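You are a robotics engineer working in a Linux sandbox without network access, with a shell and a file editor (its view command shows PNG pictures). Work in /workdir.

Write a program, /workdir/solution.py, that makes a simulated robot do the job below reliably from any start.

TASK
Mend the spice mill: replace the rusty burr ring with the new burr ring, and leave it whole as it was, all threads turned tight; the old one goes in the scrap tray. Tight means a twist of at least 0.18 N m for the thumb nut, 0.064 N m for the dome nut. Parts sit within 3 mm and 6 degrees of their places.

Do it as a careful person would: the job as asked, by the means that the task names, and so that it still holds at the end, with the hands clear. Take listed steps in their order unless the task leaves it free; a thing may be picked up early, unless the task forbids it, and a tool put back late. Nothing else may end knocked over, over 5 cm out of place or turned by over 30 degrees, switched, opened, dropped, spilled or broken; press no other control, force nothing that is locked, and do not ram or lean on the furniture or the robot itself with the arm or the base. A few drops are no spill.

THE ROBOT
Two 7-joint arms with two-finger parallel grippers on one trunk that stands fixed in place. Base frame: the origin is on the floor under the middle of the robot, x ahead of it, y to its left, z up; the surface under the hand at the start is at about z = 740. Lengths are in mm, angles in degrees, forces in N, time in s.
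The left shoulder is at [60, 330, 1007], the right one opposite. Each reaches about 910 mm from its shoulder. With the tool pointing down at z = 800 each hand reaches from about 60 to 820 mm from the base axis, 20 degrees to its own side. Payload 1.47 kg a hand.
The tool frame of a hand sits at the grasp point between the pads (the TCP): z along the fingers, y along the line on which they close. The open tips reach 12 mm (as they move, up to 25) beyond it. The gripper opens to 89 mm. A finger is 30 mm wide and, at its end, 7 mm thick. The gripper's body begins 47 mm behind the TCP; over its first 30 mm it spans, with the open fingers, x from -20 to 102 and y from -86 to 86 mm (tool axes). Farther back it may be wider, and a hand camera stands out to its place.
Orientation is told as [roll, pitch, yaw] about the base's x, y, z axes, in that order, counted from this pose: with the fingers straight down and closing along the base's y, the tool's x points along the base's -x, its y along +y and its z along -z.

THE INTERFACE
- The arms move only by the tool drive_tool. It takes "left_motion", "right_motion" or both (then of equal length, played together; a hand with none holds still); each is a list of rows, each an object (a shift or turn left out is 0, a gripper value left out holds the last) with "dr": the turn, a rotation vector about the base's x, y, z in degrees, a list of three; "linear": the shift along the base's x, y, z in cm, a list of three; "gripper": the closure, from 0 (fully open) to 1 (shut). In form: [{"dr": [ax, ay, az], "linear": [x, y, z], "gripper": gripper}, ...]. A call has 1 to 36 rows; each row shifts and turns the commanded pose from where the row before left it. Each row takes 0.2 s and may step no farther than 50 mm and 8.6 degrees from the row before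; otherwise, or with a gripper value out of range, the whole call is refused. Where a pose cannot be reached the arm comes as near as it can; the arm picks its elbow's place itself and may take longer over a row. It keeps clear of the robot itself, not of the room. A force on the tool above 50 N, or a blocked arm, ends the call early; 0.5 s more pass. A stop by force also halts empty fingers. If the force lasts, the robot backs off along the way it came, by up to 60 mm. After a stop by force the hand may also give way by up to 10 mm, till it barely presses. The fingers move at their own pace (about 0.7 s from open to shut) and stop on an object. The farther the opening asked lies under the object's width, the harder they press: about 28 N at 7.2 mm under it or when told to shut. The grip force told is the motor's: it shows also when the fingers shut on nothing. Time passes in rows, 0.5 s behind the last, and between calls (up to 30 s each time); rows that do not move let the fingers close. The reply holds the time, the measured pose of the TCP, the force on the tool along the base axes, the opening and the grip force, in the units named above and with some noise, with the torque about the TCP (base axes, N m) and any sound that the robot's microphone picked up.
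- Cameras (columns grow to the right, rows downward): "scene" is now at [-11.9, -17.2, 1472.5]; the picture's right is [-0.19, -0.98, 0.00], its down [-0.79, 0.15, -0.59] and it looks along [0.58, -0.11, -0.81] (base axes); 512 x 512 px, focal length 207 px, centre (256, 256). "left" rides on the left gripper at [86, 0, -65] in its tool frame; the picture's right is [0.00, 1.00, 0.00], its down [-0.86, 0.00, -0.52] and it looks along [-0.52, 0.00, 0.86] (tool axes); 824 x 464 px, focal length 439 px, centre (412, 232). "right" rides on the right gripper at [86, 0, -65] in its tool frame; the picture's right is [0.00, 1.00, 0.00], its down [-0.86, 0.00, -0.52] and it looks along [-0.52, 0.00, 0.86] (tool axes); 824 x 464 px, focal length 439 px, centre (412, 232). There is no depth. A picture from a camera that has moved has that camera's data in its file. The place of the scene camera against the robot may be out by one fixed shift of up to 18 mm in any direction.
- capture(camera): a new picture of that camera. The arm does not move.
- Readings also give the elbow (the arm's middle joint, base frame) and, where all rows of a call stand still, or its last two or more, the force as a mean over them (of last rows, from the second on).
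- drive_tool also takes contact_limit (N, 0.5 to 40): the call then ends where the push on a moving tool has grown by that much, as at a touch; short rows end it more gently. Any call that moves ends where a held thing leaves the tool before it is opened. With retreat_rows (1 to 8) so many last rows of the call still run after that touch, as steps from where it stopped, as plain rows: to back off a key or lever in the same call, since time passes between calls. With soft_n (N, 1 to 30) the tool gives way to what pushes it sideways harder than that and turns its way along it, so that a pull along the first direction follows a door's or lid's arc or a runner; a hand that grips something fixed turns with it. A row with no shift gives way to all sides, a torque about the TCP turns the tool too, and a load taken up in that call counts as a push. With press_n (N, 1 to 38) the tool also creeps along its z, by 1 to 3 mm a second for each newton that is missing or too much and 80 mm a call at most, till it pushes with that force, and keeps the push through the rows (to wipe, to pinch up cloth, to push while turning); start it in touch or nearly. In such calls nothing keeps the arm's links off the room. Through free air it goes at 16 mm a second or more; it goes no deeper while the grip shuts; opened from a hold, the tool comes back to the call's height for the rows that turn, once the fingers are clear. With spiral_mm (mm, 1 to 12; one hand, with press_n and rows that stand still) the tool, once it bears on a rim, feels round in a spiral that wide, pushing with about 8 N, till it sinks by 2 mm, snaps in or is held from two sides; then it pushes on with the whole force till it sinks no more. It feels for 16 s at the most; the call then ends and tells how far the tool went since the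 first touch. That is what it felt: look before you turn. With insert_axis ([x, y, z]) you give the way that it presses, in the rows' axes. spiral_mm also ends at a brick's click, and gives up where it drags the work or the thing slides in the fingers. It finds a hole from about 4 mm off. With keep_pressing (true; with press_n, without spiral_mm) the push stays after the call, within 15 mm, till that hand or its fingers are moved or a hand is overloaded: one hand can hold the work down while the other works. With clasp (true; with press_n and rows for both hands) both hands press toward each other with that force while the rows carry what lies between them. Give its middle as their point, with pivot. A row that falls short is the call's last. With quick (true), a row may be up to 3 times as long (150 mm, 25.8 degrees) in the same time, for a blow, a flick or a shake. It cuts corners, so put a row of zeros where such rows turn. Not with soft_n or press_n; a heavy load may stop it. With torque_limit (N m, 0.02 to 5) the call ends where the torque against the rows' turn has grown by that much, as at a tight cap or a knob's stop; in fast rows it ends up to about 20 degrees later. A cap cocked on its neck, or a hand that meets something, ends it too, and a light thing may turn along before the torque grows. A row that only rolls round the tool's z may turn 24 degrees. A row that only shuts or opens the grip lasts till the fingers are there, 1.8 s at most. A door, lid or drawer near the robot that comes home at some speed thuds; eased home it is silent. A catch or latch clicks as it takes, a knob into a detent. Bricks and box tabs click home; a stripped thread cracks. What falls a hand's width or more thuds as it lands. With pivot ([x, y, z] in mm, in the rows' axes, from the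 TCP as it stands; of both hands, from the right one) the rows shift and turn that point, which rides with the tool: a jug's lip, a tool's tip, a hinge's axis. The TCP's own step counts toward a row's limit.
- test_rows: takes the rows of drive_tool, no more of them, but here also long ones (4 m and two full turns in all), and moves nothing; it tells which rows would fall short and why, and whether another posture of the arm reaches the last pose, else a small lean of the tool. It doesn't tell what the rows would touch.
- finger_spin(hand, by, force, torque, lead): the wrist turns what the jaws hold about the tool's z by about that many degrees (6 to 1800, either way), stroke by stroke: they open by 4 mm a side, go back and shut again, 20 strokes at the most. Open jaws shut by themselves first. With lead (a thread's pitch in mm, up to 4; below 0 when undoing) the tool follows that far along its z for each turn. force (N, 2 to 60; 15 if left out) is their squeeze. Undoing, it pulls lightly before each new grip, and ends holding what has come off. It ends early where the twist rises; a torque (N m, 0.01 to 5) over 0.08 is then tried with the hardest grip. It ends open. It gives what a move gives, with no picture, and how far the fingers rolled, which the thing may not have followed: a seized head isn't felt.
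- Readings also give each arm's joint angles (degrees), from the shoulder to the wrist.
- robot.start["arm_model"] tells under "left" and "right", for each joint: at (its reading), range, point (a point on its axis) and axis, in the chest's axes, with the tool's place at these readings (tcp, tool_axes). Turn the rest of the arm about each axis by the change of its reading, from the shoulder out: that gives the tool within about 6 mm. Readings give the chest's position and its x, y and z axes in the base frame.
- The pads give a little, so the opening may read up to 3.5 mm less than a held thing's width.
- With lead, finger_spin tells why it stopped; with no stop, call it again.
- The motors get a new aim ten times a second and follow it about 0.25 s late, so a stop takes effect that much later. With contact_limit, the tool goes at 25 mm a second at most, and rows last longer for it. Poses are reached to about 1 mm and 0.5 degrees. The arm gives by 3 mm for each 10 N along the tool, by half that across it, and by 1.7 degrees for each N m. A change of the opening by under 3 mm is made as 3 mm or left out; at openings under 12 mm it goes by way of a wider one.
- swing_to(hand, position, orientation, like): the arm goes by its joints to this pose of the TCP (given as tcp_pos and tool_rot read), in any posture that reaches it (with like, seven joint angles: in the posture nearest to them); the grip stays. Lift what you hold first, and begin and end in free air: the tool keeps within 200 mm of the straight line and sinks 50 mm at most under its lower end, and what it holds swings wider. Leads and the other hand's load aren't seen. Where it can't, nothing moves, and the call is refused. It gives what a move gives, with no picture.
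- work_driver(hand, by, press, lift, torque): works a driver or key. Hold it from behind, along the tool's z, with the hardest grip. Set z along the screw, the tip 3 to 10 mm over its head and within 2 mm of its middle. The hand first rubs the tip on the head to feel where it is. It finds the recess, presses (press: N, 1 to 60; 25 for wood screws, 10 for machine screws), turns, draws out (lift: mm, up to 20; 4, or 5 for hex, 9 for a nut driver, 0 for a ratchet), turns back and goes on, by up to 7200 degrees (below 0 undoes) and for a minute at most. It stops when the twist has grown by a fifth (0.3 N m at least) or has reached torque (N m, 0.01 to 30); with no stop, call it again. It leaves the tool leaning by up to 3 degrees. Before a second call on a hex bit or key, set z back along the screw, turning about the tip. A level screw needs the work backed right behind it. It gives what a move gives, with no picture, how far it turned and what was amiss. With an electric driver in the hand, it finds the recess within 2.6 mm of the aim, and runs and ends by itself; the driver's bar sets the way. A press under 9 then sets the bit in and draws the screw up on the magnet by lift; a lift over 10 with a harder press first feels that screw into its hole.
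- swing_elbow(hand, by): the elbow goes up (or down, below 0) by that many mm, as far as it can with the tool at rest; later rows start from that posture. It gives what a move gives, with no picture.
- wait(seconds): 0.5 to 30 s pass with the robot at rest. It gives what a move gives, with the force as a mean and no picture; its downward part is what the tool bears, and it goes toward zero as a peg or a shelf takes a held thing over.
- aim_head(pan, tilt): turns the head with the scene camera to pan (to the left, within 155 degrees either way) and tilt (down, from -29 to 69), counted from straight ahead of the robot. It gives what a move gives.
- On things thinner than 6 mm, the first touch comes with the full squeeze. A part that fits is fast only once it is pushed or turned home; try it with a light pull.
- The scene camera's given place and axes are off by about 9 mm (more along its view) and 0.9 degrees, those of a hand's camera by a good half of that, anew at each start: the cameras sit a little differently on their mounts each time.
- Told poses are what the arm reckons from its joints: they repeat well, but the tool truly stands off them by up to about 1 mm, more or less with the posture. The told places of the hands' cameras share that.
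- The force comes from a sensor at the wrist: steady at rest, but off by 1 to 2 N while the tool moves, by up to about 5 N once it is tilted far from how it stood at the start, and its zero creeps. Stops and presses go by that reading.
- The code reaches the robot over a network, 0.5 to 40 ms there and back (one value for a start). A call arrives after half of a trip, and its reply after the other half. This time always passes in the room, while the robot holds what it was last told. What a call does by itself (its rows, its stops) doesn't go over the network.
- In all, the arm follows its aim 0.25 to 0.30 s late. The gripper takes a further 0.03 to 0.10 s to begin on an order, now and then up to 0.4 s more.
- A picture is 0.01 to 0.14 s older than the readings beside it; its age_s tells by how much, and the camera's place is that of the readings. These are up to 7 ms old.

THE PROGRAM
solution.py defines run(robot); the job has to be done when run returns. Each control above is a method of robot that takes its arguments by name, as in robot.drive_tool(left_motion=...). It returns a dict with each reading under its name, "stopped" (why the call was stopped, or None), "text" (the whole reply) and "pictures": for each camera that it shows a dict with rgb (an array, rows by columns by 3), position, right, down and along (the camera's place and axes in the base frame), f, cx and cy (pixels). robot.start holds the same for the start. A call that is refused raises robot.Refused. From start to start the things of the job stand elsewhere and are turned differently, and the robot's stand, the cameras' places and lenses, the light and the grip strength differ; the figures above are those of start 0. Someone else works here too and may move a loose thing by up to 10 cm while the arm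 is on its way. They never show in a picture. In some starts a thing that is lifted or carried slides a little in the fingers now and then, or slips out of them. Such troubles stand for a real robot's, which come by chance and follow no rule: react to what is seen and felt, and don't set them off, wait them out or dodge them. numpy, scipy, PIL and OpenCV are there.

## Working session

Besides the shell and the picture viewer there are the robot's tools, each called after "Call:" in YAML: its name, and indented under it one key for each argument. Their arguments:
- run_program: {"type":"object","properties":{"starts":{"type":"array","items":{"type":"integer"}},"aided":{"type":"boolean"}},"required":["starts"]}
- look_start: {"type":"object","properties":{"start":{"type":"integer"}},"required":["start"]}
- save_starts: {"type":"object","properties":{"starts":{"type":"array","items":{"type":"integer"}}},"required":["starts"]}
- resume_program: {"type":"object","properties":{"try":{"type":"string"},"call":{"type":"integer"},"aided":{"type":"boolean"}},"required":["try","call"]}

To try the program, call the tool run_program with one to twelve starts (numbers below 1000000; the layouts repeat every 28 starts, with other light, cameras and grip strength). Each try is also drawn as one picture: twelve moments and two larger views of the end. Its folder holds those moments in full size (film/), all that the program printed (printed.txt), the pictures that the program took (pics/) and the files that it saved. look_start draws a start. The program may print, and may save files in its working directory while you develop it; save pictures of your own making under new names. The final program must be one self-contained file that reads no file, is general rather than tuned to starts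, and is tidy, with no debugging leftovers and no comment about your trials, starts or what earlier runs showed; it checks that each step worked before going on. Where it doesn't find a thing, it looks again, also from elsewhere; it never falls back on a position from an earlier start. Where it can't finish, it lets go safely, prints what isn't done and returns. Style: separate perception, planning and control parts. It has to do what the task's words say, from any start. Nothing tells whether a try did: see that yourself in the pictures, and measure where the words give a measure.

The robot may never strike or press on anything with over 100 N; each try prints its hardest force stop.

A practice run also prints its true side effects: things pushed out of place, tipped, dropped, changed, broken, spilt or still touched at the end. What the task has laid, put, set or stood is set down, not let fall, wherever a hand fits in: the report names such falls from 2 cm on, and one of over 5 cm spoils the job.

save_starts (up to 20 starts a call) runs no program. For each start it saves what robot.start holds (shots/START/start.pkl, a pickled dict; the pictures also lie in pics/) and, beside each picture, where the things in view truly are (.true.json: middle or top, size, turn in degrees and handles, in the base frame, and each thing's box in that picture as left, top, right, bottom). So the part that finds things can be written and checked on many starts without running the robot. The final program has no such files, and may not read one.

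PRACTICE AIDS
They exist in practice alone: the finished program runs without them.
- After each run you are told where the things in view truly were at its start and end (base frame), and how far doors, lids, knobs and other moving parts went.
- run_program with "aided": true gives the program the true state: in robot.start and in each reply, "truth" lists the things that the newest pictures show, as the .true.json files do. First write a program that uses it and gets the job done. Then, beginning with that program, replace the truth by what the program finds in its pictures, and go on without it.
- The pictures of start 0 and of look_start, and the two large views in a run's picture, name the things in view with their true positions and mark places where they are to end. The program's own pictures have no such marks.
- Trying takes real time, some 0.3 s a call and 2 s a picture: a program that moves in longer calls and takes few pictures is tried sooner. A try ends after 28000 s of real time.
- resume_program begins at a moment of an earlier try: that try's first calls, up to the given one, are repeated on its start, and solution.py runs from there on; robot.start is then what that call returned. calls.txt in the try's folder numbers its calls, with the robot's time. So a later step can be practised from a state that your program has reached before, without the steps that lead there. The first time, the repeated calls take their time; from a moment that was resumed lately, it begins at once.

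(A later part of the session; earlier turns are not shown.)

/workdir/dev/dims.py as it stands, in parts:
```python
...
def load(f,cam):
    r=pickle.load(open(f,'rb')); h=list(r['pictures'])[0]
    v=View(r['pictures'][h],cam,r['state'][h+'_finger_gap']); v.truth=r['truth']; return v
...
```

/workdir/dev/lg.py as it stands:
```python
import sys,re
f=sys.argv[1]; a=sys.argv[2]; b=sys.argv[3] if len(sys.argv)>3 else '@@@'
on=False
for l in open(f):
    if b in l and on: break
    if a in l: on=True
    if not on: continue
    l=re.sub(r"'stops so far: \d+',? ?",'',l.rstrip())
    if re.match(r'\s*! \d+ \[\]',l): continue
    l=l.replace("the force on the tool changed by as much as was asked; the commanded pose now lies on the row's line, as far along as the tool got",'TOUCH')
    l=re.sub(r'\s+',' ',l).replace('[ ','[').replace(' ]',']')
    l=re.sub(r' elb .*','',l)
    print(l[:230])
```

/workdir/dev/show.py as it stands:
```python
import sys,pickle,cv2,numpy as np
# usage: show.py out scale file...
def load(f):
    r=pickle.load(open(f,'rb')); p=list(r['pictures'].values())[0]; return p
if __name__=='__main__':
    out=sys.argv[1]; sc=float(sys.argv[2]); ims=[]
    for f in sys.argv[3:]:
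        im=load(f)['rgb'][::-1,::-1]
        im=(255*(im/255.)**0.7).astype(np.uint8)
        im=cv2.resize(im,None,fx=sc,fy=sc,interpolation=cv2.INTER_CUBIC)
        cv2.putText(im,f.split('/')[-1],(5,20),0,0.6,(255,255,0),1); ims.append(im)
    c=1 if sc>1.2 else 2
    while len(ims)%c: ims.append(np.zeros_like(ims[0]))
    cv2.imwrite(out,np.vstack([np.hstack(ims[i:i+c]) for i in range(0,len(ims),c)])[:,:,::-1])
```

```bash
cd /workdir; python dev/lg.py runs/016_start41/log.txt '== ring out' '== thumb on 0' | cut -c1-200
```

```text
== ring out
134 move left t 422.4 [552.9 20.9 964.1] [0. 28. 149.9] F [0.2 0.6 -0.2] T [-0.09 0.06 -0.04] gap 57.6 0.1
137 move left t 427.7 [551.6 22. 863.8] [0.1 28.1 150.] F [0.8 0.3 -0.1] T [-0.03 0.13 -0.04] gap 57.6 0.2
 ! 140 ["stopped in row 6 (left hand): TOUCH"]
140 move left t 430.3 [552.5 21.6 859.7] [0.1 28.5 150.] F [0.3 0.7 -0.1] T [-0.1 0.06 -0.04] gap 57.6 0.1
141 grip left t 431.2 [552.2 21.9 859.7] [0.3 28. 150.1] F [0.4 0. -0.3] T [-0.05 0.06 -0.06] gap 44.1 27.1
144 move left t 435.2 [551.7 22.5 884.2] [0.3 28. 150.1] F [0.1 0.5 -1.9] T [-0.06 0.05 -0.02] gap 44.1 27.5
 burr spindle [555.0, 20.0, 861.0] yaw -180.0 tilt 0 [810.0, 912.0]
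 rusty burr ring [555.0, 22.0, 847.0] yaw -180.0 tilt 0 [834.0, 860.0]
145 move left t 439.4 [552.2 22.4 974.6] [0.3 28. 150.1] F [0.4 0.7 -2.2] T [-0.09 0.06 -0.05] gap 44.1 27.6
 burr spindle [555.0, 20.0, 861.0] yaw -180.0 tilt 0 [810.0, 912.0]
 rusty burr ring [555.0, 21.0, 938.0] yaw -180.0 tilt 0 [925.0, 951.0]
148 move left t 444.1 [383.7 -79.4 794.7] [-0.4 27.9 149.8] F [0.6 0.4 -1.7] T [-0.05 0.11 -0.04] gap 44.1 27.5
 ! 149 ["stopped in row 6 (left hand): TOUCH"]
149 move left t 445.8 [383.2 -79.8 792.1] [-0.4 27.9 149.8] F [0.7 0.6 -0.1] T [-0.08 0.15 -0.05] gap 44.1 27.6
150 grip left t 446.7 [383.2 -79.8 792.1] [-0.4 27.9 149.8] F [0.8 0.4 0.3] T [-0.05 0.14 -0.05] gap 56.4 0.0
151 move left t 447.6 [382.1 -79.6 861.7] [-0.4 27.9 149.7] F [0.2 0.1 0.1] T [-0.02 0.07 -0.01] gap 56.4 0.0
 rusty burr ring [387.0, -81.0, 757.0] yaw -180.0 tilt 0 [744.0, 770.0]
 scrap tray [386.0, -81.0, 753.0] yaw 180.0 tilt 0 [740.0, 766.0]
154 move left t 451.1 [553.4 21.7 967.1] [0. 28.2 150.] F [0.6 0.8 -0.2] T [-0.1 0.08 -0.05] gap 56.4 0.1
157 move left t 453.3 [554.9 20.6 950.1] [0.2 0. 150.1] F [-0.3 0.6 0.3] T [-0.08 -0.03 0.01] gap 56.4 0.0
== ring in
 new burr ring [746.0, -48.0, 753.0] yaw 47.0 tilt 0 [740.0, 766.0]
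 ! 160 ['left hand out of reach, approached as far as the arm can: row 7 (row 7: joint 1 at its end (1 is at the shoulder); short by 7.0 mm and 1.0 degrees)']
160 move left t 456.2 [735.9 -43. 984.9] [0.2 27.2 137.3] F [0.4 0.4 0.1] T [-0.06 0.1 -0.03] gap 56.4 0.1
163 move left t 458.7 [743.2 -45.6 792.2] [-0.2 28.2 137.2] F [0.4 0.5 0.1] T [-0.07 0.07 -0.04] gap 56.4 0.1
164 move left t 459.8 [743.6 -44.7 783.4] [-0.2 28.1 137.2] F [0.3 0.5 -0.2] T [-0.07 0.06 -0.03] gap 56.4 0.1
165 grip left t 460.8 [743.3 -44.8 782.9] [-0.1 28.1 137.2] F [-0.1 0.4 0.1] T [-0.1 0.08 -0.05] gap 44.1 25.0
 ! 168 ['left hand out of reach, approached as far as the arm can: row 9 (row 9: joint 1 at its end (1 is at the shoulder); short by 14.0 mm and 0.0 degrees)']
168 move left t 463.9 [743. -44.4 970.3] [-0.1 28.1 137.2] F [0.4 0.8 -1.4] T [-0.08 0.09 -0.04] gap 44.1 25.1
 ! 172 ["stopped in row 9 (left hand): TOUCH"]
172 move left t 474.9 [560.1 21.4 885.7] [0.1 27.9 149.4] F [0.8 0.9 1.5] T [-0.03 0.14 -0.04] gap 44.1 25.3
173 move left t 476.0 [552.2 20.5 872.8] [0. 28.3 150.2] F [0.4 1.5 5.] T [-0.03 0.18 -0.03] gap 44.1 25.5
 burr spindle [511.0, 23.0, 829.0] yaw -117.0 tilt 84 [806.0, 852.0]
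 new burr ring [555.0, 18.0, 844.0] yaw 60.0 tilt 9 [827.0, 861.0]
 ! 176 ["stopped in row 4 (left hand): TOUCH"]
176 move left t 478.1 [552.1 20.6 872.8] [0. 28.3 150.2] F [1. 0.6 0.9] T [-0.06 0.11 -0.03] gap 44.1 25.2
 burr spindle [511.0, 23.0, 829.0] yaw -117.0 tilt 84 [806.0, 852.0]
 new burr ring [555.0, 18.0, 844.0] yaw 60.0 tilt 9 [827.0, 861.0]
left to go 19.442533107468762
 ! 179 ['the left tool went since the first touch: [3.7, 0.7, -1.6]']
179 spiral left t 496.1 [555.6 21.7 871.3] [-0.1 28.2 149.9] F [-0.8 1.1 6.3] T [0.02 0.21 -0.03] gap 44.1 25.5
 burr spindle [520.0, 39.0, 828.0] yaw -132.0 tilt 85 [806.0, 850.0]
 new burr ring [558.0, 20.0, 842.0] yaw 60.0 tilt 9 [825.0, 860.0]
left to go 17.942533107468762
182 grip left t 498.6 [555.7 21.8 871.3] [-0.1 28.2 150.] F [0.4 0.5 0.] T [-0.06 0.08 -0.03] gap 58.5 0.0
183 move left t 500.6 [551.7 21.8 959.1] [-0.1 28.2 151.] F [0.6 0.7 -0.6] T [-0.1 0.07 -0.05] gap 58.5 0.1
 burr spindle [520.0, 39.0, 828.0] yaw -132.0 tilt 85 [806.0, 850.0]
 new burr ring [560.0, 19.0, 841.0] yaw 63.0 tilt 15 [820.0, 861.0]
== hopper on
186 move left t 504.2 [374.1 125.3 860.9] [-0.2 -0.4 -179.8] F [0.2 0.3 0.5] T [-0.03 0.04 0.01] gap 39.6 0.0
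189 move left t 505.8 [373.9 124.7 829.3] [0.2 0.2 -179.8] F [0.1 0.5 0.6] T [-0.06 0.02 0.01] gap 39.6 0.1
190 move left t 506.9 [374.1 124.9 821.] [0.4 0.2 -179.8] F [-0.3 1. 0.5] T [-0.14 -0.02 0.02] gap 39.6 0.1
191 grip left t 508.0 [374.1 124.9 820.9] [0.2 0.2 -179.8] F [0.2 0.8 0.3] T [-0.2 -0.05 0.08] gap 21.9 28.5
192 move left t 512.2 [555. 19.5 1001.9] [0.3 0.4 -179.9] F [0. 0.6 -2.5] T [-0.08 0.03 0.01] gap 21.9 27.9
 burr spindle [520.0, 39.0, 828.0] yaw -132.0 tilt 85 [806.0, 850.0]
 hopper [555.0, 20.0, 956.0] yaw 180.0 tilt 0 [920.0, 992.0]
195 move left t 515.5 [555.4 20.6 953.8] [0.2 0. 179.8] F [0.5 0.3 -2.3] T [-0.05 0.08 0.02] gap 21.9 28.1
198 move left t 517.4 [554.7 20. 950.6] [0.2 0. 179.8] F [-0.5 0.9 -2.1] T [-0.12 -0.05 0.02] gap 21.9 28.3
 burr spindle [520.0, 39.0, 828.0] yaw -132.0 tilt 85 [806.0, 850.0]
 hopper [554.0, 20.0, 905.0] yaw 180.0 tilt 0 [869.0, 941.0]
 ! 201 ["stopped in row 24 (left hand): TOUCH"]
201 move left t 523.5 [554.8 20.5 926.2] [0.2 -0.4 179.8] F [-0.1 0.6 -1.2] T [-0.11 -0.05 0.01] gap 21.9 27.8
 burr spindle [520.0, 39.0, 828.0] yaw -131.0 tilt 85 [806.0, 850.0]
 hopper [556.0, 20.0, 881.0] yaw 180.0 tilt 5 [839.0, 922.0]
left to go 23.200000000000045
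 ! 204 ['the left tool went since the first touch: [-0.3, 0.1, -6.9]', 'stopped in row 3 (left hand): it sank and bears again, or is held from two sides; the commanded pose is now the measured one']
204 spiral left t 526.6 [555.1 19.9 918.7] [0. 0. 179.8] F [0.2 0.1 -1.8] T [-0.06 0.02 0.06] gap 21.9 27.6
 burr spindle [513.0, 40.0, 829.0] yaw -132.0 tilt 85 [806.0, 851.0]
 hopper [555.0, 20.0, 873.0] yaw 180.0 tilt 1 [836.0, 910.0]
left to go 15.700000000000045
207 grip left t 528.3 [555.1 19.9 918.7] [0. 0. 179.8] F [-0.2 0.6 0.8] T [-0.07 0. 0.02] gap 39.6 0.1
208 move left t 529.2 [554.9 19.1 968.7] [0. 0. 179.7] F [-0.5 0.7 0.5] T [-0.09 -0.05 0.01] gap 39.6 0.1
 burr spindle [513.0, 40.0, 829.0] yaw -132.0 tilt 85 [806.0, 851.0]
 new burr ring [558.0, 21.0, 835.0] yaw 66.0 tilt 39 [805.0, 865.0]
 hopper [555.0, 20.0, 873.0] yaw 180.0 tilt 1 [836.0, 910.0]
```

```bash
cd /workdir; grep -n "left the tool" runs/016_start*/log.txt | cut -c1-260; for s in 23 38; do echo == $s; python dev/lg.py runs/016_start$s/log.txt 'spindle' '== thumb off 0' | cut -c1-200 | head -42; done
```

```text
runs/016_start10/log.txt:110:   ! 87 ['stops so far: 1', 'stopped in row 5 (left hand): the held thing left the tool; the commanded pose is now the measured one']
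runs/016_start23/log.txt:35:   ! 41 ['stopped in row 11 (left hand): the held thing left the tool; the commanded pose is now the measured one']
runs/016_start23/log.txt:44:   ! 46 ['left hand out of reach, approached as far as the arm can: row 9 (row 9: joint 7 at its end (1 is at the shoulder); short by 0.0 mm and 6.0 degrees)', 'stopped in row 9 (left hand): the held thing left the tool; the command
runs/016_start24/log.txt:61:   ! 68 ['stopped in row 4 (left hand): the held thing left the tool; the commanded pose is now the measured one']
runs/016_start38/log.txt:44:   ! 48 ['stopped in row 6 (left hand): the held thing left the tool; the commanded pose is now the measured one']
runs/016_start38/log.txt:51:   ! 52 ['stopped in row 1 (left hand): the held thing left the tool; the commanded pose is now the measured one']
== 23
 burr spindle [605.0, 120.0, 861.0] yaw -180.0 tilt 1 [810.0, 913.0]
 crank handle [563.0, 120.0, 912.0] yaw -180.0 tilt 3 [890.0, 935.0]
== dome off
22 move left t 37.2 [604.9 120.9 975.5] [-0.2 -0.2 24.2] F [-0.4 0. -0.2] T [0.01 -0.06 0.] gap 34.1 0.0
23 move left t 40.2 [604.8 120.5 928.4] [-0.1 -0.3 23.9] F [0.1 0.1 0.4] T [-0.01 0.01 0.] gap 34.1 0.0
32 grip left t 97.0 [605.3 120.1 934.6] [0.1 -0.3 23.9] F [-0.7 0.1 -0.4] T [0.01 -0.09 0.] gap 23.1 24.6
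33 move left t 98.8 [605.1 120.5 943.4] [0.1 -0.4 23.9] F [0.1 -0.1 -2.3] T [0.02 -0.02 0.] gap 23.1 24.5
turns 6.0
 burr spindle [605.0, 120.0, 870.0] yaw 179.0 tilt 1 [819.0, 921.0]
 dome nut [605.0, 120.0, 920.0] yaw 179.0 tilt 1 [909.0, 930.0]
34 move left t 99.9 [604.8 120.1 934.9] [0.1 -0.4 23.9] F [0.3 0.3 -1.7] T [-0.03 -0.02 0.] gap 23.1 24.8
35 grip left t 100.8 [604.9 120.1 935.1] [0.1 -0.4 23.9] F [-0.1 0.1 0.2] T [0. -0.01 0.] gap 33.3 0.0
37 grip left t 109.1 [605.1 120.2 935.2] [0.2 -0.2 24.] F [-0.5 0.1 -0.2] T [0.04 -0.07 0.] gap 23.1 28.0
 ! 38 ["stopped in row 5 (left hand): TOUCH"]
38 move left t 110.7 [605.2 120. 938.6] [0.2 -0.2 24.] F [0. 0.1 -2.2] T [0.03 -0.04 0.] gap 23.1 27.8
turns 6.75
 burr spindle [605.0, 119.0, 865.0] yaw 89.0 tilt 1 [813.0, 916.0]
 dome nut [606.0, 120.0, 914.0] yaw 89.0 tilt 1 [904.0, 925.0]
39 move left t 111.4 [605. 121. 935.9] [-0.1 -0.1 24.] F [0. 1.1 -2.3] T [0.07 -0.03 0.] gap 23.1 27.1
40 grip left t 112.3 [605. 120. 936.8] [-0.1 -0.1 24.] F [-0.1 0. 0.4] T [0.01 -0.02 0.] gap 33.3 0.1
 ! 41 ['stopped in row 11 (left hand): the held thing left the tool; the commanded pose is now the measured one']
42 grip left t 115.8 [604.4 119.2 936.5] [-0.3 -0.1 -148.4] F [-0.9 -0.3 -0.1] T [-0.01 -0.04 0.] gap 22.9 19.5
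 ! 43 ["stopped in row 6 (left hand): TOUCH"]
43 move left t 117.4 [604.4 118.9 941.] [-0.4 0. -148.4] F [-0.3 -0.1 -2.1] T [0.03 -0.06 0.] gap 22.9 20.1
turns 7.5
 burr spindle [606.0, 120.0, 866.0] yaw -125.0 tilt 1 [814.0, 917.0]
 dome nut [606.0, 119.0, 915.0] yaw -125.0 tilt 1 [905.0, 926.0]
44 move left t 118.3 [604.4 119.6 936.5] [0. -0.2 -147.8] F [-0.2 -0.2 -1.8] T [0.06 -0.04 0.] gap 22.9 19.9
45 grip left t 119.2 [604.5 119.3 937.1] [0. -0.2 -147.8] F [-0.1 0. 0.2] T [0. -0.01 0.] gap 32.8 0.1
 ! 46 ['left hand out of reach, approached as far as the arm can: row 9 (row 9: joint 7 at its end (1 is at the shoulder); short by 0.0 mm and 6.0 degrees)', 'stopped in row 9 (left hand): the held th
47 grip left t 123.0 [605.8 120.5 943.7] [-0.5 -0.1 -3.2] F [-0.4 0.1 -0.2] T [0. -0.06 0.] gap 15.6 0.0
48 move left t 124.7 [605.9 120.6 953.4] [-0.5 -0.2 -3.2] F [-0.2 0.1 -0.6] T [0. -0.03 0.] gap 15.6 0.1
turns 8.25
 burr spindle [605.0, 119.0, 861.0] yaw -19.0 tilt 0 [810.0, 912.0]
 dome nut [605.0, 119.0, 911.0] yaw -19.0 tilt 0 [901.0, 921.0]
49 move left t 126.4 [605.2 120.9 971.2] [-0.5 -0.2 -3.2] F [-0.4 0. -0.2] T [0.01 -0.06 0.] gap 15.6 0.0
 burr spindle [605.0, 119.0, 861.0] yaw -19.0 tilt 0 [810.0, 912.0]
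 crank handle [642.0, 101.0, 913.0] yaw -27.0 tilt 2 [891.0, 934.0]
 dome nut [605.0, 119.0, 911.0] yaw -19.0 tilt 0 [901.0, 921.0]
 dome nut [605.0, 119.0, 911.0] yaw -19.0 tilt 0 [901.0, 921.0]
52 move left t 131.5 [667.4 244.8 817.9] [0.2 -0.2 -90.1] F [-0.5 0.4 0.3] T [-0.04 -0.06 0.] gap 15.6 0.1
53 move left t 134.4 [667.6 244.7 804.1] [0.2 -0.2 -90.1] F [0. 0.1 0.] T [-0.01 0.01 0.] gap 15.6 0.0
== 38
 burr spindle [605.0, 170.0, 861.0] yaw -180.0 tilt 1 [810.0, 913.0]
 crank handle [563.0, 170.0, 912.0] yaw -180.0 tilt 3 [890.0, 935.0]
== dome off
22 move left t 32.1 [604.9 170. 974.7] [0.1 0. 28.5] F [-0.1 0.1 0.] T [-0.02 -0.02 0.] gap 34.4 0.0
23 move left t 33.6 [605.1 170.4 927.9] [0.1 0. 28.7] F [-0.1 -0.1 0.3] T [0.02 -0.02 0.] gap 34.4 0.0
32 grip left t 90.6 [604.8 169.9 934.3] [0. -0.1 28.5] F [-0.2 0.5 -0.2] T [-0.06 -0.03 -0.01] gap 23.2 21.9
 ! 33 ["stopped in row 3 (left hand): TOUCH"]
33 move left t 91.8 [604.8 169.9 934.8] [0. -0.1 28.5] F [0. 0.5 -2.4] T [-0.06 -0.03 -0.01] gap 23.2 22.0
turns 6.0
 burr spindle [605.0, 170.0, 862.0] yaw -179.0 tilt 1 [810.0, 913.0]
 dome nut [604.0, 170.0, 911.0] yaw -179.0 tilt 1 [901.0, 922.0]
34 move left t 92.5 [605.1 170.2 934.1] [0. 0. 28.5] F [-1. 0.2 -1.4] T [-0.06 0.06 -0.01] gap 23.2 22.1
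35 grip left t 93.5 [605.2 170.2 934.1] [0. 0. 28.5] F [-0.4 0.2 -0.1] T [-0.03 -0.06 -0.01] gap 33.1 0.0
37 grip left t 101.3 [605.1 170.5 935.3] [-0.1 0. 28.7] F [-0.1 0.4 0.2] T [-0.06 -0.01 -0.01] gap 23.2 24.7
 ! 38 ["stopped in row 4 (left hand): TOUCH"]
38 move left t 102.5 [604.7 170.8 935.6] [-0.1 0.1 28.7] F [-0.1 0.5 -0.2] T [-0.07 -0.03 -0.01] gap 23.2 25.1
turns 6.75
 burr spindle [605.0, 170.0, 861.0] yaw 91.0 tilt 1 [810.0, 913.0]
 dome nut [605.0, 171.0, 911.0] yaw 91.0 tilt 1 [901.0, 921.0]
39 move left t 103.3 [605.4 169.9 935.3] [0.1 0. 28.7] F [-1.2 1.7 -0.1] T [0.06 -0.02 -0.01] gap 23.2 24.4
40 grip left t 104.2 [605.5 169.5 935.4] [0.1 0. 28.7] F [-0.2 0.1 -0.3] T [-0.01 -0.03 -0.01] gap 33.1 0.1
42 grip left t 112.3 [605.4 170.2 936.5] [-0.1 0. 28.7] F [-0.5 0.8 -0.2] T [-0.04 -0.03 -0.01] gap 22.8 24.3
 ! 43 ["stopped in row 3 (left hand): TOUCH"]
43 move left t 113.3 [605.4 170.2 936.5] [-0.1 0. 28.7] F [0. 0.3 0.1] T [-0.04 -0.01 -0.01] gap 22.8 24.2
turns 7.5
 burr spindle [605.0, 170.0, 861.0] yaw 1.0 tilt 1 [810.0, 913.0]
 dome nut [606.0, 170.0, 911.0] yaw 1.0 tilt 1 [901.0, 921.0]
44 move left t 114.1 [605.4 170.1 936.5] [0. 0. 28.8] F [-1.4 2.2 -0.2] T [-0.02 0.02 -0.01] gap 22.8 24.0
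45 grip left t 115.0 [605.5 169.5 936.5] [0. 0. 28.8] F [-0.3 0.5 -0.3] T [-0.07 -0.05 -0.01] gap 33.1 0.0
47 grip left t 123.6 [606.2 169.8 939.7] [0.2 0.2 28.4] F [-1.7 1. 4.7] T [-0.03 0.02 -0.02] gap 19.6 16.5
 ! 48 ['stopped in row 6 (left hand): the held thing left the tool; the commanded pose is now the measured one']
48 move left t 125.3 [605.4 169.7 944.3] [0.2 0.1 28.5] F [-0.3 0.6 -0.4] T [-0.09 -0.05 -0.01] gap 14.8 0.0
turns 8.25
 burr spindle [605.0, 170.0, 861.0] yaw -88.0 tilt 1 [810.0, 913.0]
 dome nut [605.0, 169.0, 911.0] yaw -88.0 tilt 1 [901.0, 921.0]
49 move left t 126.2 [607. 170.3 943.1] [0.1 0.1 28.5] F [-1.8 0.8 3.7] T [-0.02 -0.04 -0.02] gap 14.8 0.1
50 grip left t 127.6 [606.8 170.2 943.2] [0.2 0.1 28.5] F [-0.3 0.3 -0.6] T [-0.04 -0.05 -0.01] gap 32.9 0.0
 ! 52 ['stopped in row 1 (left hand): the held thing left the tool; the commanded pose is now the measured one']
52 grip left t 135.9 [607.1 170.5 942.5] [0.2 -0.1 28.7] F [-0.8 0.6 2.8] T [-0.05 0. -0.01] gap 16.1 0.1
53 move left t 137.7 [607. 170.7 951.7] [0.1 -0.2 28.7] F [-0.1 0.4 -0.3] T [-0.05 -0.02 -0.01] gap 15.6 0.0
turns 9.0
 burr spindle [605.0, 170.0, 861.0] yaw -37.0 tilt 0 [810.0, 912.0]
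```

```bash
cd /workdir; python dev/lg.py runs/016_start24/log.txt '== thumb off 0' '== hopper off' | cut -c1-200; python dev/lg.py runs/016_start10/log.txt '== thumb off 0' '== hopper off' | cut -c1-200; sed -n 66,70p runs/016_start24/calls.txt | cut -c1-400
```

```text
== thumb off 0
64 move left t 156.4 [608.7 171.8 886.3] [-0.1 0.2 -175.1] F [0. -0.3 0.5] T [0.03 -0.03 0.01] gap 35.2 0.1
67 move left t 158.6 [606.5 171.6 854.7] [-0.1 0.2 -175.1] F [-0.1 -0.3 0.4] T [0.03 -0.04 -0.01] gap 35.2 0.0
 ! 68 ['stopped in row 4 (left hand): the held thing left the tool; the commanded pose is now the measured one']
77 grip left t 239.0 [607. 172.3 860.2] [-0.2 0. -129.1] F [-0.3 -0.3 0.3] T [0.01 -0.06 0.01] gap 25.0 27.1
78 move left t 240.7 [607.3 172.1 869.6] [-0.2 0. -129.1] F [-0.2 -0.4 -0.4] T [0.03 -0.04 0.01] gap 25.0 28.0
turns 6.0
 thumb nut [607.0, 172.0, 848.0] yaw -146.0 tilt 0 [841.0, 855.0]
 thumb nut [502.0, 69.0, 833.0] yaw 180.0 tilt 0 [826.0, 840.0]
79 move left t 242.3 [606.8 172.1 884.1] [-0.2 0. -129.1] F [-0.2 -0.3 -0.3] T [0.03 -0.04 0.01] gap 25.0 28.1
82 move left t 247.1 [659.9 245.9 776.3] [0. -0.1 -90.1] F [-0.3 -0.3 -0.3] T [0.02 -0.06 0.02] gap 25.0 27.1
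 ! 83 ["stopped in row 10 (left hand): TOUCH"]
83 move left t 249.6 [659.8 244.6 768.1] [-0.1 -0.1 -90.1] F [-0.1 -0.4 0.4] T [0.02 -0.06 0.02] gap 24.0 26.2
84 grip left t 250.6 [659.5 245.8 768.3] [-0.1 -0.1 -90.1] F [-0.2 -0.3 0.2] T [0.04 -0.04 0.01] gap 36.5 0.1
85 move left t 251.7 [659.2 244.8 838.2] [0. -0.1 -90.1] F [-0.3 -0.4 -0.1] T [0.05 -0.05 0.01] gap 36.5 0.0
== thumb off 1
87 move left t 261.0 [502.9 68.5 885.4] [0.1 -0.2 5.2] F [0.1 0. 0.1] T [-0.02 0.01 0.02] gap 36.5 0.1
90 move left t 263.1 [502.6 68.3 854.8] [0.1 -0.2 5.3] F [-0.1 -0.4 0.2] T [0.06 -0.02 0.01] gap 36.5 0.1
100 grip left t 352.0 [502.7 68.6 860.6] [0. -0.3 5.2] F [-0.5 -0.3 0.2] T [0.04 -0.07 0.02] gap 25.9 27.5
 ! 101 ["stopped in row 3 (left hand): TOUCH"]
101 move left t 353.2 [502.7 68.6 860.6] [0. -0.3 5.1] F [-0.7 -0.1 0.1] T [0.03 -0.05 0.02] gap 25.9 27.2
turns 6.0
 thumb nut [660.0, 245.0, 747.0] yaw -114.0 tilt 0 [740.0, 754.0]
 thumb nut [502.0, 69.0, 839.0] yaw 144.0 tilt 0 [832.0, 846.0]
102 move left t 354.0 [502.9 68.6 860.6] [-0.1 0.1 5.1] F [-0.5 -0.3 0.2] T [0.08 -0.1 0.01] gap 25.9 27.6
103 grip left t 354.9 [503.2 67.6 860.7] [-0.1 0.1 5.1] F [-0.3 -0.2 0.2] T [0.01 -0.05 0.02] gap 34.9 0.1
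105 grip left t 363.0 [503. 68.4 860.7] [0.1 0. 5.1] F [-0.4 -0.3 0.1] T [0.04 -0.06 0.02] gap 25.0 27.0
106 move left t 364.8 [502.7 68.3 869.5] [0.1 0. 5.1] F [-0.2 0. -0.5] T [-0.01 -0.05 0.02] gap 25.0 27.2
turns 6.444444444444445
 thumb nut [660.0, 245.0, 747.0] yaw -114.0 tilt 0 [740.0, 754.0]
 thumb nut [502.0, 68.0, 848.0] yaw -56.0 tilt 0 [841.0, 855.0]
107 move left t 366.4 [502.5 68.3 884.5] [0.1 0. 5.1] F [-0.6 -0.3 -0.1] T [0.03 -0.09 0.02] gap 25.0 27.0
111 move left t 377.6 [699.7 245.6 776.4] [-0.2 0.2 -90.1] F [-0.3 -0.2 -0.5] T [0.02 -0.05 0.02] gap 25.0 27.6
 ! 112 ["stopped in row 10 (left hand): TOUCH"]
112 move left t 380.1 [700.1 245. 768.6] [-0.2 0.2 -90.1] F [-0.2 -0.3 0.2] T [0.04 -0.05 0.02] gap 25.0 27.7
113 grip left t 381.1 [700.1 244.9 768.5] [-0.2 0.2 -90.1] F [-0.2 -0.4 0.] T [0.03 -0.06 0.03] gap 35.8 0.1
114 move left t 382.0 [699.5 245.2 837.6] [-0.2 0.2 -90.1] F [-0.6 -0.4 -0.3] T [0.04 -0.1 0.02] gap 35.8 0.0
== thumb off 0
64 move left t 157.5 [657.3 221.9 885.6] [0. -0.1 -174.9] F [0.3 0.1 0.] T [-0.03 0.03 -0.01] gap 35.2 0.0
67 move left t 159.7 [657.5 222.4 855.5] [0. -0.1 -174.9] F [0.2 0.2 0.] T [-0.04 0.03 -0.01] gap 35.2 0.0
77 grip left t 248.8 [657.1 222. 860.8] [-0.1 -0.1 -175.2] F [0.2 0.4 -0.3] T [-0.1 0.05 0.] gap 25.6 27.0
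 ! 78 ["stopped in row 4 (left hand): TOUCH"]
78 move left t 250.0 [657.1 222. 860.8] [-0.1 -0.1 -175.2] F [0. 0.3 -0.2] T [-0.07 0.05 0.] gap 25.6 27.7
turns 6.0
 thumb nut [657.0, 222.0, 839.0] yaw 133.0 tilt 0 [832.0, 846.0]
 thumb nut [553.0, 118.0, 833.0] yaw -180.0 tilt 0 [826.0, 840.0]
79 move left t 250.8 [657. 222.1 860.8] [0.1 0. -174.7] F [0.1 0.3 -0.2] T [0.08 0.06 -0.01] gap 25.6 27.5
80 grip left t 251.8 [657. 222. 860.8] [0.1 0. -174.7] F [0.2 0.3 -0.1] T [-0.06 0.04 0.] gap 34.8 0.0
82 grip left t 259.9 [657. 222.4 861.3] [0.2 0.2 -174.8] F [0.2 0.1 -0.2] T [-0.04 0.04 0.] gap 25.6 27.7
83 move left t 261.7 [656.8 222.4 870.6] [0.2 0.2 -174.8] F [0.1 0.3 -0.7] T [-0.06 0.03 0.] gap 25.6 26.8
turns 6.444444444444445
 thumb nut [657.0, 222.0, 848.0] yaw -74.0 tilt 0 [841.0, 855.0]
 thumb nut [553.0, 118.0, 833.0] yaw -180.0 tilt 0 [826.0, 840.0]
84 move left t 263.2 [657. 222.1 885.4] [0.2 0.2 -174.8] F [0.2 0.3 -0.7] T [-0.06 0.05 -0.01] gap 25.6 27.8
 ! 87 ['stopped in row 5 (left hand): the held thing left the tool; the commanded pose is now the measured one']
87 move left t 265.8 [658.8 224.4 974.7] [0.3 -0.1 -172.4] F [0.2 0.4 0.] T [-0.07 0.05 -0.01] gap 17.2 0.1
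88 move left t 268.8 [659. 224.7 960.3] [0.3 0. -172.4] F [0.3 0.3 -0.1] T [-0.07 0.06 0.] gap 17.2 0.1
89 grip left t 269.8 [659. 224.6 960.3] [0.3 0. -172.4] F [0.2 0.4 -0.1] T [-0.07 0.05 0.] gap 36.0 0.0
90 move left t 270.9 [658.6 224.3 1029.9] [0.3 0. -172.4] F [-0.1 0.4 0.] T [-0.09 0. 0.] gap 36.0 0.1
== thumb off 1
91 move left t 277.0 [552.5 119.3 884.7] [0.2 0. 5.1] F [0.2 0.5 -0.4] T [-0.1 0.05 -0.01] gap 36.0 0.1
94 move left t 279.2 [553.6 117.4 855.7] [0.1 -0.1 5.1] F [0.3 0.5 -0.2] T [-0.08 0.05 -0.01] gap 36.0 0.0
104 grip left t 369.2 [553.3 117.8 861.] [0.2 0. 5.2] F [-1.1 2.5 0.4] T [-0.05 0.05 -0.03] gap 26.0 27.7
 ! 105 ["stopped in row 4 (left hand): TOUCH"]
105 move left t 370.5 [553.3 118. 861.3] [0.2 0. 5.2] F [-0.2 1.4 -0.3] T [-0.03 0.06 -0.01] gap 26.0 27.8
turns 6.0
 thumb nut [620.0, 221.0, 833.0] yaw -102.0 tilt 180 [826.0, 840.0]
 thumb nut [553.0, 118.0, 839.0] yaw 144.0 tilt 0 [832.0, 846.0]
106 move left t 371.3 [553.3 118. 861.3] [0. -0.1 4.7] F [-1.9 2.6 1.8] T [0.12 0.15 0.] gap 26.0 27.5
107 grip left t 372.3 [553.7 116.4 861.] [0. -0.1 4.7] F [0. 0.5 -0.1] T [-0.09 0.02 -0.01] gap 34.8 0.1
109 grip left t 379.7 [553.9 117.7 861.4] [0. -0.1 4.9] F [1. 2.8 -0.1] T [-0.01 0.02 -0.01] gap 24.1 22.4
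110 move left t 381.5 [552.6 115.1 869.6] [-0.1 -0.1 4.7] F [0.1 0.5 -0.6] T [-0.08 0.05 -0.02] gap 24.1 22.1
turns 6.444444444444445
 thumb nut [620.0, 221.0, 833.0] yaw -102.0 tilt 180 [826.0, 840.0]
 thumb nut [552.0, 115.0, 847.0] yaw -62.0 tilt 0 [840.0, 854.0]
111 move left t 383.1 [553.4 116.3 885.5] [-0.1 0. 4.8] F [0.1 0.3 -0.8] T [-0.06 0.03 -0.01] gap 24.1 21.6
115 move left t 394.9 [751. 296.9 777.5] [0.2 0.1 -90.4] F [-0.1 0.2 -0.4] T [-0.04 0. -0.01] gap 24.1 22.7
 ! 116 ["stopped in row 9 (left hand): TOUCH"]
116 move left t 397.3 [750.9 296.8 769.4] [0.1 0.1 -90.4] F [0.5 0.4 0.2] T [-0.08 0.05 -0.01] gap 24.1 22.1
117 grip left t 398.3 [750.8 296.8 769.3] [0. 0.1 -90.4] F [0.1 0.4 0.] T [-0.08 0.04 -0.01] gap 36.4 0.1
118 move left t 399.3 [749.7 297. 837.7] [-0.2 0.1 -90.4] F [0. 0.3 -0.9] T [-0.04 0.03 -0.02] gap 36.4 0.2
66 157.2 s capture
67 158.6 s drive_tool
68 160.3 s drive_tool
69 169.6 s drive_tool
70 179.2 s drive_tool
```

```bash
cd /workdir; ls runs/016_start10 | grep -v pkl; tail -20 runs/016_start10/printed.txt | cut -c1-600; grep -n "heard" runs/016_start*/log.txt | sed 's/stopped.*heard/heard/' | cut -c1-160; python dev/lg.py runs/016_start10/log.txt 'spindle' '== crank off' | cut -c1-220 | tail -22
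```

```text
calls.txt
film
film.png
log.txt
pics
printed.txt
solution.py
runs/016_start12/log.txt:100:   ! 118 ['heard: thud']
runs/016_start12/log.txt:102:   ! 119 ['left hand out of reach, approached as far as the arm can: row 1 (row 1: the arm is stretched; short by 6.0 mm and 0.0 de
runs/016_start23/log.txt:121:   ! 127 ['heard: thud']
runs/016_start51/log.txt:100:   ! 118 ['heard: thud']
 ! 33 ["stopped in row 3 (left hand): TOUCH"]
33 move left t 98.9 [604.8 170.2 934.3] [-0.1 -0.1 28.6] F [0. 0.1 -0.3] T [-0.05 0.03 -0.02] gap 23.7 22.8
turns 6.0
 burr spindle [605.0, 170.0, 861.0] yaw -175.0 tilt 0 [810.0, 912.0]
 dome nut [605.0, 170.0, 917.0] yaw 174.0 tilt 0 [907.0, 927.0]
34 move left t 99.7 [604.9 170.2 934.3] [-0.1 -0.1 28.6] F [0.2 0. -0.2] T [-0.05 0.03 -0.02] gap 23.7 22.4
35 grip left t 100.7 [604.9 170.2 934.3] [-0.1 -0.1 28.6] F [0. 0.1 -0.2] T [-0.03 0.02 -0.02] gap 32.8 0.1
37 grip left t 109.4 [605.4 170.3 935.4] [0.1 0. 28.5] F [0.1 0. -0.1] T [-0.01 0.02 -0.01] gap 23.7 27.4
38 move left t 111.2 [605.3 169.9 944.6] [0.1 0. 28.5] F [-0.1 0. -0.5] T [-0.01 -0.01 -0.01] gap 23.7 27.5
turns 6.75
 burr spindle [605.0, 170.0, 861.0] yaw -177.0 tilt 0 [810.0, 912.0]
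 dome nut [605.0, 170.0, 926.0] yaw 85.0 tilt 0 [916.0, 936.0]
39 move left t 113.8 [605.4 170. 961.] [0.1 0. 28.5] F [0.2 0.1 -0.2] T [-0.03 0.03 -0.01] gap 23.7 27.3
 burr spindle [605.0, 170.0, 861.0] yaw -177.0 tilt 0 [810.0, 912.0]
 crank handle [563.0, 170.0, 912.0] yaw -180.0 tilt 3 [889.0, 935.0]
 dome nut [605.0, 170.0, 943.0] yaw 85.0 tilt 0 [933.0, 954.0]
 dome nut [605.0, 170.0, 943.0] yaw 85.0 tilt 0 [933.0, 954.0]
43 move left t 124.8 [667.1 294.6 776.8] [0.1 0.1 -90.1] F [0. 0.4 -0.4] T [-0.06 0. -0.01] gap 23.1 26.6
 ! 44 ['stopped in row 5 (left hand): the arm was blocked (arm near the other arm); the commanded pose is now the measured one']
44 move left t 126.3 [666.9 294.3 773.6] [0.1 0.1 -90.1] F [0.1 0. -0.1] T [0. 0.02 -0.01] gap 23.1 26.7
45 grip left t 127.3 [666.8 294.2 773.6] [0.1 0.1 -90.1] F [0.1 0. -0.1] T [-0.01 0.02 0.] gap 36.0 0.2
46 move left t 128.3 [666.8 294. 843.3] [0. 0.1 -90.1] F [0.1 0. -0.4] T [-0.02 0.03 0.01] gap 36.0 0.1
```

```bash
cd /workdir; python - <<'E'
import pickle,glob,os,re
# held part against TCP in every saved picture
import numpy as np
np.set_printoptions(suppress=True,precision=1,linewidth=200)
sets={'dome':['dome_off','dome_over'],'crank':['crank_held','crank_off','crank_over'],'thumb':['thumb_off0','thumb_off1','thumb0_over','thumb1_over'],'hopper':['hop_held','hop_off','hop_top','hop_mid','hop_over'],'rusty':['old_held','old_off'],'new burr':['new_held','new_top','new_over']}
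for s in (13,10,23,41,38,51,12,24):
    out=[]
    for k,fs in sets.items():
        for f in fs:
            p=f'runs/016_start{s}/{f}.pkl'
            if not os.path.exists(p): continue
            r=pickle.load(open(p,'rb')); tcp=np.array(r['state']['left_tcp_pos'])
            c=[t for t in r['truth'] if k in t['name'] and 'centre' in t]
            if not c: continue
            t=min(c,key=lambda t:np.linalg.norm(np.array(t['centre'])-tcp)); d=np.array(t['centre'])-tcp
            if np.linalg.norm(d)<70: out.append(f"{f}:{d[0]:.0f},{d[1]:.0f},{d[2]:.0f}/{t['tilt']}")
    print(s,' '.join(out))
E
```

```text
13 dome_off:2,1,-18/1 dome_over:1,-2,-18/0 crank_held:-13,0,-6/3 crank_off:-12,0,-5/3 thumb_off0:-0,0,-21/0 thumb_off1:1,0,-22/0 thumb1_over:0,1,-23/0 hop_held:-0,-0,-45/0 hop_off:-0,1,-45/0 hop_top:0,1,-50/0 hop_mid:0,-0,-50/0 hop_over:-0,-0,-50/0 old_held:3,-2,-36/0 old_off:3,-2,-36/0 new_held:4,-3,-27/0 new_top:5,-2,-27/0 new_over:4,-3,-27/0
10 dome_off:-0,0,-19/0 dome_over:-1,1,-24/0 crank_held:-10,-0,-7/3 crank_off:-10,-0,-7/3 thumb_off0:0,-0,-22/0 thumb_off1:-1,-0,-22/0 thumb0_over:-38,-2,-42/180 thumb1_over:0,-2,-26/0 hop_held:-0,-0,-45/0 hop_off:0,-0,-46/0 hop_top:-0,-0,-45/0 hop_mid:-0,-0,-45/0 hop_over:0,-0,-45/0 old_held:2,-1,-36/0 old_off:3,-2,-36/0 new_held:3,-3,-31/0 new_top:3,-3,-31/0 new_over:3,-2,-35/3
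23 dome_off:-0,-2,-60/0 thumb_off0:-0,-1,-21/0 thumb_off1:0,-1,-22/0
41 dome_off:-0,0,-18/1 crank_held:-12,1,-8/3 crank_off:-12,0,-7/3 thumb_off0:0,1,-21/0 thumb_off1:0,0,-21/0 thumb0_over:-0,-0,-21/0 hop_held:0,1,-44/0 hop_off:0,1,-44/0 hop_top:0,0,-46/0 hop_mid:-0,0,-46/0 hop_over:-1,0,-46/0 old_held:3,-1,-37/0 old_off:3,-1,-36/0 new_held:3,-3,-30/0 new_top:3,-3,-30/0 new_over:3,-2,-29/9
38 dome_off:-2,-1,-58/0 crank_held:60,-30,-7/2 crank_over:-12,11,-34/4 thumb_off0:-1,0,-21/0 thumb_off1:-1,0,-22/0 thumb0_over:0,-1,-22/0 thumb1_over:0,-2,-18/1 hop_held:0,-1,-46/0 hop_off:1,0,-46/1 hop_top:3,-1,-57/1 hop_mid:3,-1,-56/1 hop_over:3,-1,-57/1 old_held:3,-2,-30/0 old_off:3,-1,-30/0 new_held:3,-3,-30/0 new_top:4,-2,-30/0 new_over:3,-2,-30/0
51 dome_off:0,0,-18/0 crank_held:-12,0,-7/3 crank_off:-11,-0,-7/3 thumb_off0:0,0,-21/0 thumb_off1:0,0,-21/0 hop_held:-0,-0,-44/0 hop_off:-0,-0,-44/0 old_held:2,-1,-35/0 old_off:2,-1,-36/0
12 dome_off:-1,-2,-18/1 crank_held:-12,-2,-6/3 crank_off:-12,-2,-6/3 thumb_off0:1,-1,-22/0 thumb_off1:-1,-2,-22/0 hop_held:0,-1,-45/0 hop_off:0,-2,-45/0 old_held:3,-2,-36/0 old_off:3,-2,-35/0
24 dome_off:0,-0,-18/0 dome_over:0,-1,-19/0 crank_held:-11,-0,-6/3 crank_off:-11,-0,-6/3 crank_over:-10,-1,-9/1 thumb_off0:-0,-0,-21/0 thumb_off1:-1,-0,-22/0 thumb0_over:-0,1,-23/0 thumb1_over:0,-1,-22/0 hop_held:-0,-0,-44/0 hop_off:-0,-0,-44/0 hop_top:-1,-0,-44/0 hop_mid:-0,0,-44/0 hop_over:-0,0,-44/0 old_held:2,-2,-36/0 old_off:2,-2,-36/0 new_held:3,-1,-30/0 new_top:3,-2,-29/0 new_over:3,-2,-29/0
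```

```bash
cd /workdir; for s in 13 10 38 12 24; do echo == $s; python dev/lg.py runs/016_start$s/log.txt '== ring out' '== ring in' | cut -c1-150 | sed -n 3,7p; done; for s in 13 10 38 24; do echo == $s; python dev/lg.py runs/016_start$s/log.txt '== ring in' '== hopper on' | cut -c1-170 | tail -n +7 | grep -v spindle; done
```

```text
== 13
137 move left t 430.1 [551.6 21.9 864.6] [0. 28.3 150.1] F [-0.6 -1.1 0.6] T [0.16 -0.04 0.08] gap 57.6 0.0
 ! 140 ["stopped in row 6 (left hand): TOUCH"]
140 move left t 432.8 [552.3 21.7 858.6] [0. 28.3 150.2] F [-1.4 -0.9 1.1] T [0.13 -0.15 0.1] gap 57.6 0.0
141 grip left t 433.8 [552.3 21.7 858.6] [0. 28.3 150.1] F [-1.2 -1.1 0.6] T [0.13 -0.18 0.1] gap 44.0 27.3
144 move left t 437.7 [552.5 21.9 883.] [0. 28.3 150.2] F [-0.7 -0.6 -1.5] T [0.08 -0.07 0.05] gap 44.0 27.2
== 10
136 move left t 432.7 [601.6 172. 865.2] [0. 27.8 150.1] F [0. 0.6 -0.2] T [-0.1 0.01 -0.04] gap 57.6 0.1
 ! 139 ["stopped in row 6 (left hand): TOUCH"]
139 move left t 435.5 [602.9 171.6 858.8] [-0.1 28.1 150.1] F [0.1 0.6 -0.2] T [-0.11 0. -0.05] gap 57.6 0.1
140 grip left t 436.7 [602.2 171.4 859.1] [-0.1 28.1 150.1] F [0.7 0.6 -0.4] T [-0.12 0. -0.05] gap 43.9 27.0
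143 move left t 440.7 [602.1 171.5 883.9] [-0.1 28.1 150.] F [0.1 0.6 -2.4] T [-0.12 -0.01 -0.05] gap 43.9 27.6
== 38
152 move left t 458.2 [602. 171.3 865.9] [-0.3 27.9 149.8] F [0. 0.9 0.2] T [-0.09 0. -0.07] gap 57.6 0.2
155 move left t 460.7 [602.3 171.6 853.2] [-0.2 27.9 149.8] F [0.3 0.7 -0.1] T [-0.08 0.04 -0.07] gap 57.6 0.0
156 grip left t 461.8 [602.3 171.7 853.3] [-0.3 27.9 149.8] F [-0.2 0.8 0.4] T [-0.07 -0.01 -0.06] gap 43.9 26.8
159 move left t 465.7 [602.7 171.2 878.] [-0.3 27.9 149.8] F [0.5 0.9 -1.3] T [-0.09 0.09 -0.1] gap 43.9 26.9
 burr spindle [428.0, 276.0, 791.0] yaw -157.0 tilt 1 [740.0, 843.0]
== 12
137 move left t 428.1 [601.3 122. 865.3] [-0.2 28.3 150.1] F [-0.1 0.1 0.1] T [0. -0.01 -0.01] gap 57.7 0.0
 ! 140 ["stopped in row 7 (left hand): TOUCH"]
140 move left t 430.9 [602.3 121.6 858.5] [-0.2 28.7 150.2] F [-0.1 0. 0.6] T [0.01 -0.03 0.] gap 57.7 0.2
141 grip left t 431.8 [601.3 121.7 858.8] [0.1 28.3 150.3] F [0.3 0.2 0.5] T [0.02 -0.04 0.01] gap 44.1 27.7
144 move left t 435.7 [601.9 122.1 882.7] [0.1 28.3 150.3] F [-0.1 -0.2 -1.7] T [0.03 -0.03 0.01] gap 44.1 27.1
== 24
132 move left t 415.2 [551.5 121.4 864.2] [0. 28.3 150.2] F [-0.3 -0.2 0.] T [0.01 -0.06 0.05] gap 57.6 0.0
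 ! 135 ["stopped in row 6 (left hand): TOUCH"]
135 move left t 418.0 [552.6 121.3 858.8] [-0.1 28.7 150.1] F [-0.8 -0.4 0.3] T [0.03 -0.12 0.08] gap 57.6 0.1
136 grip left t 418.9 [552.1 121.7 858.9] [0.3 28.3 150.3] F [0.2 0.2 0.2] T [0.04 -0.09 0.07] gap 44.2 27.4
139 move left t 422.9 [552.2 121.4 883.] [0.3 28.2 150.3] F [-0.4 -0.3 -1.7] T [0.02 -0.07 0.06] gap 44.2 27.3
== 13
168 move left t 468.9 [552.3 21.7 969.1] [0.1 27.9 150.3] F [-0.5 -0.7 -1.3] T [0.11 -0.05 0.05] gap 44.0 25.6
171 move left t 474.0 [552. 21.9 878.8] [0.1 27.8 150.2] F [-0.5 -1. -1.3] T [0.16 -0.05 0.07] gap 44.0 25.6
172 move left t 475.1 [552.3 21.5 872.7] [0.1 27.9 150.3] F [-0.9 -1.1 -1.3] T [0.16 -0.09 0.08] gap 44.0 25.6
 new burr ring [556.0, 19.0, 846.0] yaw 60.0 tilt 0 [833.0, 859.0]
 ! 175 ["stopped in row 13 (left hand): TOUCH"]
175 move left t 479.0 [551.5 22.1 860.] [0.1 27.8 150.2] F [-1.1 -0.9 -1.8] T [0.2 -0.1 0.1] gap 44.0 25.9
 new burr ring [555.0, 20.0, 833.0] yaw 60.0 tilt 0 [820.0, 846.0]
left to go 6.642533107468807
 ! 178 ['the left tool went since the first touch: [-2.2, 0.3, 1.0]', 'stopped in row 3 (left hand): it sank and bears again, or is held from two sides; the commanded pos
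178 spiral left t 486.7 [549.5 22.4 859.5] [-0.5 29.5 150.] F [-1.2 -0.7 -1.3] T [0.1 -0.14 0.08] gap 44.0 25.3
 new burr ring [554.0, 20.0, 833.0] yaw 60.0 tilt 1 [819.0, 847.0]
left to go 6.142533107468807
181 grip left t 488.8 [549.6 22.3 859.] [-0.5 29.5 150.] F [-0.8 -0.8 0.4] T [0.11 -0.09 0.06] gap 57.6 0.1
182 move left t 490.7 [551.2 22.4 962.3] [0. 28. 150.2] F [-0.6 -0.7 0.6] T [0.11 -0.05 0.05] gap 57.6 0.0
 new burr ring [555.0, 20.0, 823.0] yaw 59.0 tilt 0 [810.0, 836.0]
== 10
167 move left t 475.0 [602.1 171.7 968.2] [0.3 28. 150.2] F [-0.1 0.4 -2.1] T [-0.1 0. -0.03] gap 43.9 25.2
170 move left t 480.0 [601.8 172.1 877.9] [0.3 28. 150.2] F [0. 0.8 -2.1] T [-0.14 0.01 -0.05] gap 43.9 25.3
171 move left t 481.2 [602. 171.5 870.3] [0.3 28. 150.1] F [0. 0.4 -2.1] T [-0.1 0.02 -0.04] gap 43.9 25.4
 new burr ring [605.0, 170.0, 835.0] yaw -120.0 tilt 3 [821.0, 849.0]
 ! 174 ["stopped in row 14 (left hand): TOUCH"]
174 move left t 485.3 [601.7 171.4 858.8] [0.2 28.3 150.2] F [0. 0.8 -0.7] T [-0.12 -0.05 -0.05] gap 43.9 24.9
 new burr ring [605.0, 169.0, 824.0] yaw -120.0 tilt 2 [810.0, 838.0]
left to go 5.442533107468762
 ! 177 ['the left tool went since the first touch: [-1.4, 0.2, -0.7]', 'stopped in row 3 (left hand): it sank and bears again, or is held from two sides; the commanded po
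177 spiral left t 492.9 [600.6 171.5 858.] [-0.5 29.1 149.8] F [1.3 1.2 -2.5] T [-0.09 -0.08 -0.04] gap 43.9 24.8
 new burr ring [604.0, 170.0, 823.0] yaw -120.0 tilt 1 [810.0, 837.0]
left to go 4.642533107468807
180 grip left t 494.7 [600.7 171.5 858.2] [-0.5 29.1 149.8] F [-0.2 0.5 -0.5] T [-0.1 -0.03 -0.04] gap 58.4 0.1
181 move left t 496.9 [601.8 172.3 964.3] [-0.1 28.1 150.1] F [-0.2 0.6 -0.5] T [-0.12 -0.02 -0.05] gap 58.4 0.2
 new burr ring [604.0, 170.0, 823.0] yaw -120.0 tilt 0 [810.0, 836.0]
== 38
183 move left t 499.7 [602.6 172.3 968.5] [0.4 28.1 150.2] F [0.4 1. -1.4] T [-0.1 0.01 -0.08] gap 43.9 25.2
186 move left t 504.6 [601.8 172.4 878.2] [0.2 28.1 150.1] F [0.3 0.9 -1.5] T [-0.09 0.05 -0.09] gap 43.9 25.0
187 move left t 505.7 [601.9 172. 871.] [0.2 28.1 150.1] F [0.3 0.8 -1.3] T [-0.09 0.07 -0.09] gap 43.9 24.7
 new burr ring [605.0, 170.0, 841.0] yaw -120.0 tilt 0 [828.0, 854.0]
 ! 190 ["stopped in row 9 (left hand): TOUCH"]
190 move left t 508.8 [602. 172.1 864.2] [0.2 28. 150.1] F [-0.5 1.3 -0.5] T [-0.1 0.06 -0.08] gap 43.9 25.5
 new burr ring [605.0, 170.0, 834.0] yaw -120.0 tilt 0 [821.0, 847.0]
left to go 10.842533107468853
 ! 193 ['the left tool went since the first touch: [-1.1, 0.2, -11.2]', 'stopped in row 3 (left hand): it sank and bears again, or is held from two sides; the commanded p
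193 spiral left t 512.4 [600.8 172.3 852.7] [0.2 28.3 150.1] F [-0.3 1.4 0.4] T [-0.1 -0.04 -0.07] gap 43.9 24.5
 new burr ring [604.0, 170.0, 823.0] yaw -120.0 tilt 0 [810.0, 836.0]
left to go -0.6574668925311471
196 grip left t 514.1 [600.8 172.3 852.7] [0.2 28.3 150.1] F [0.1 1. 0.1] T [-0.12 0. -0.08] gap 58.3 0.1
197 move left t 516.2 [601.9 171.8 963.1] [0.1 27.8 150.] F [0. 0.7 -0.1] T [-0.08 0. -0.06] gap 58.3 0.1
 new burr ring [604.0, 170.0, 823.0] yaw -120.0 tilt 0 [810.0, 836.0]
== 24
163 move left t 458.1 [551.3 122.6 968.6] [-0.3 28.1 149.9] F [-0.6 -0.2 -1.6] T [0.02 -0.08 0.06] gap 44.2 25.0
166 move left t 463.3 [551.7 122.3 878.4] [-0.3 28. 149.9] F [-0.6 0. -1.8] T [-0.02 -0.1 0.05] gap 44.2 25.0
167 move left t 464.4 [551.8 123. 872.2] [-0.3 28.1 150.] F [-0.6 -0.1 -1.7] T [-0.01 -0.09 0.05] gap 44.2 24.8
 new burr ring [555.0, 121.0, 843.0] yaw 0.0 tilt 0 [829.0, 856.0]
 ! 170 ["stopped in row 14 (left hand): TOUCH"]
170 move left t 468.7 [551.9 122.2 858.4] [-0.3 28.1 149.9] F [-0.9 0.3 0.1] T [-0.03 -0.07 0.04] gap 44.2 25.3
 new burr ring [555.0, 120.0, 829.0] yaw 0.0 tilt 0 [816.0, 842.0]
left to go 5.042533107468785
 ! 173 ['the left tool went since the first touch: [-1.0, 0.4, -6.0]', 'stopped in row 3 (left hand): it sank and bears again, or is held from two sides; the commanded po
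173 spiral left t 478.1 [550.9 122.5 852.5] [-0.3 29.2 149.] F [-0.9 -0.3 0.1] T [-0.06 -0.13 0.05] gap 44.2 25.7
 new burr ring [554.0, 120.0, 823.0] yaw -1.0 tilt 0 [810.0, 836.0]
left to go -0.8574668925311926
176 grip left t 479.9 [551. 122.5 852.6] [-0.3 29.2 149.] F [-0.7 0. 0.] T [-0.02 -0.1 0.06] gap 58.2 0.1
177 move left t 482.3 [552.3 121.7 963.8] [0. 28.1 150.2] F [-0.7 -0.2 0.] T [-0.01 -0.11 0.06] gap 58.2 0.1
 new burr ring [554.0, 120.0, 823.0] yaw -1.0 tilt 0 [810.0, 836.0]
```

```bash
cd /workdir; python dev/show.py dev/v.png 1.0 runs/016_start13/{old_near,old_held,socket,socket2,new_top,new_over}.pkl
```

```text
(no output)
```

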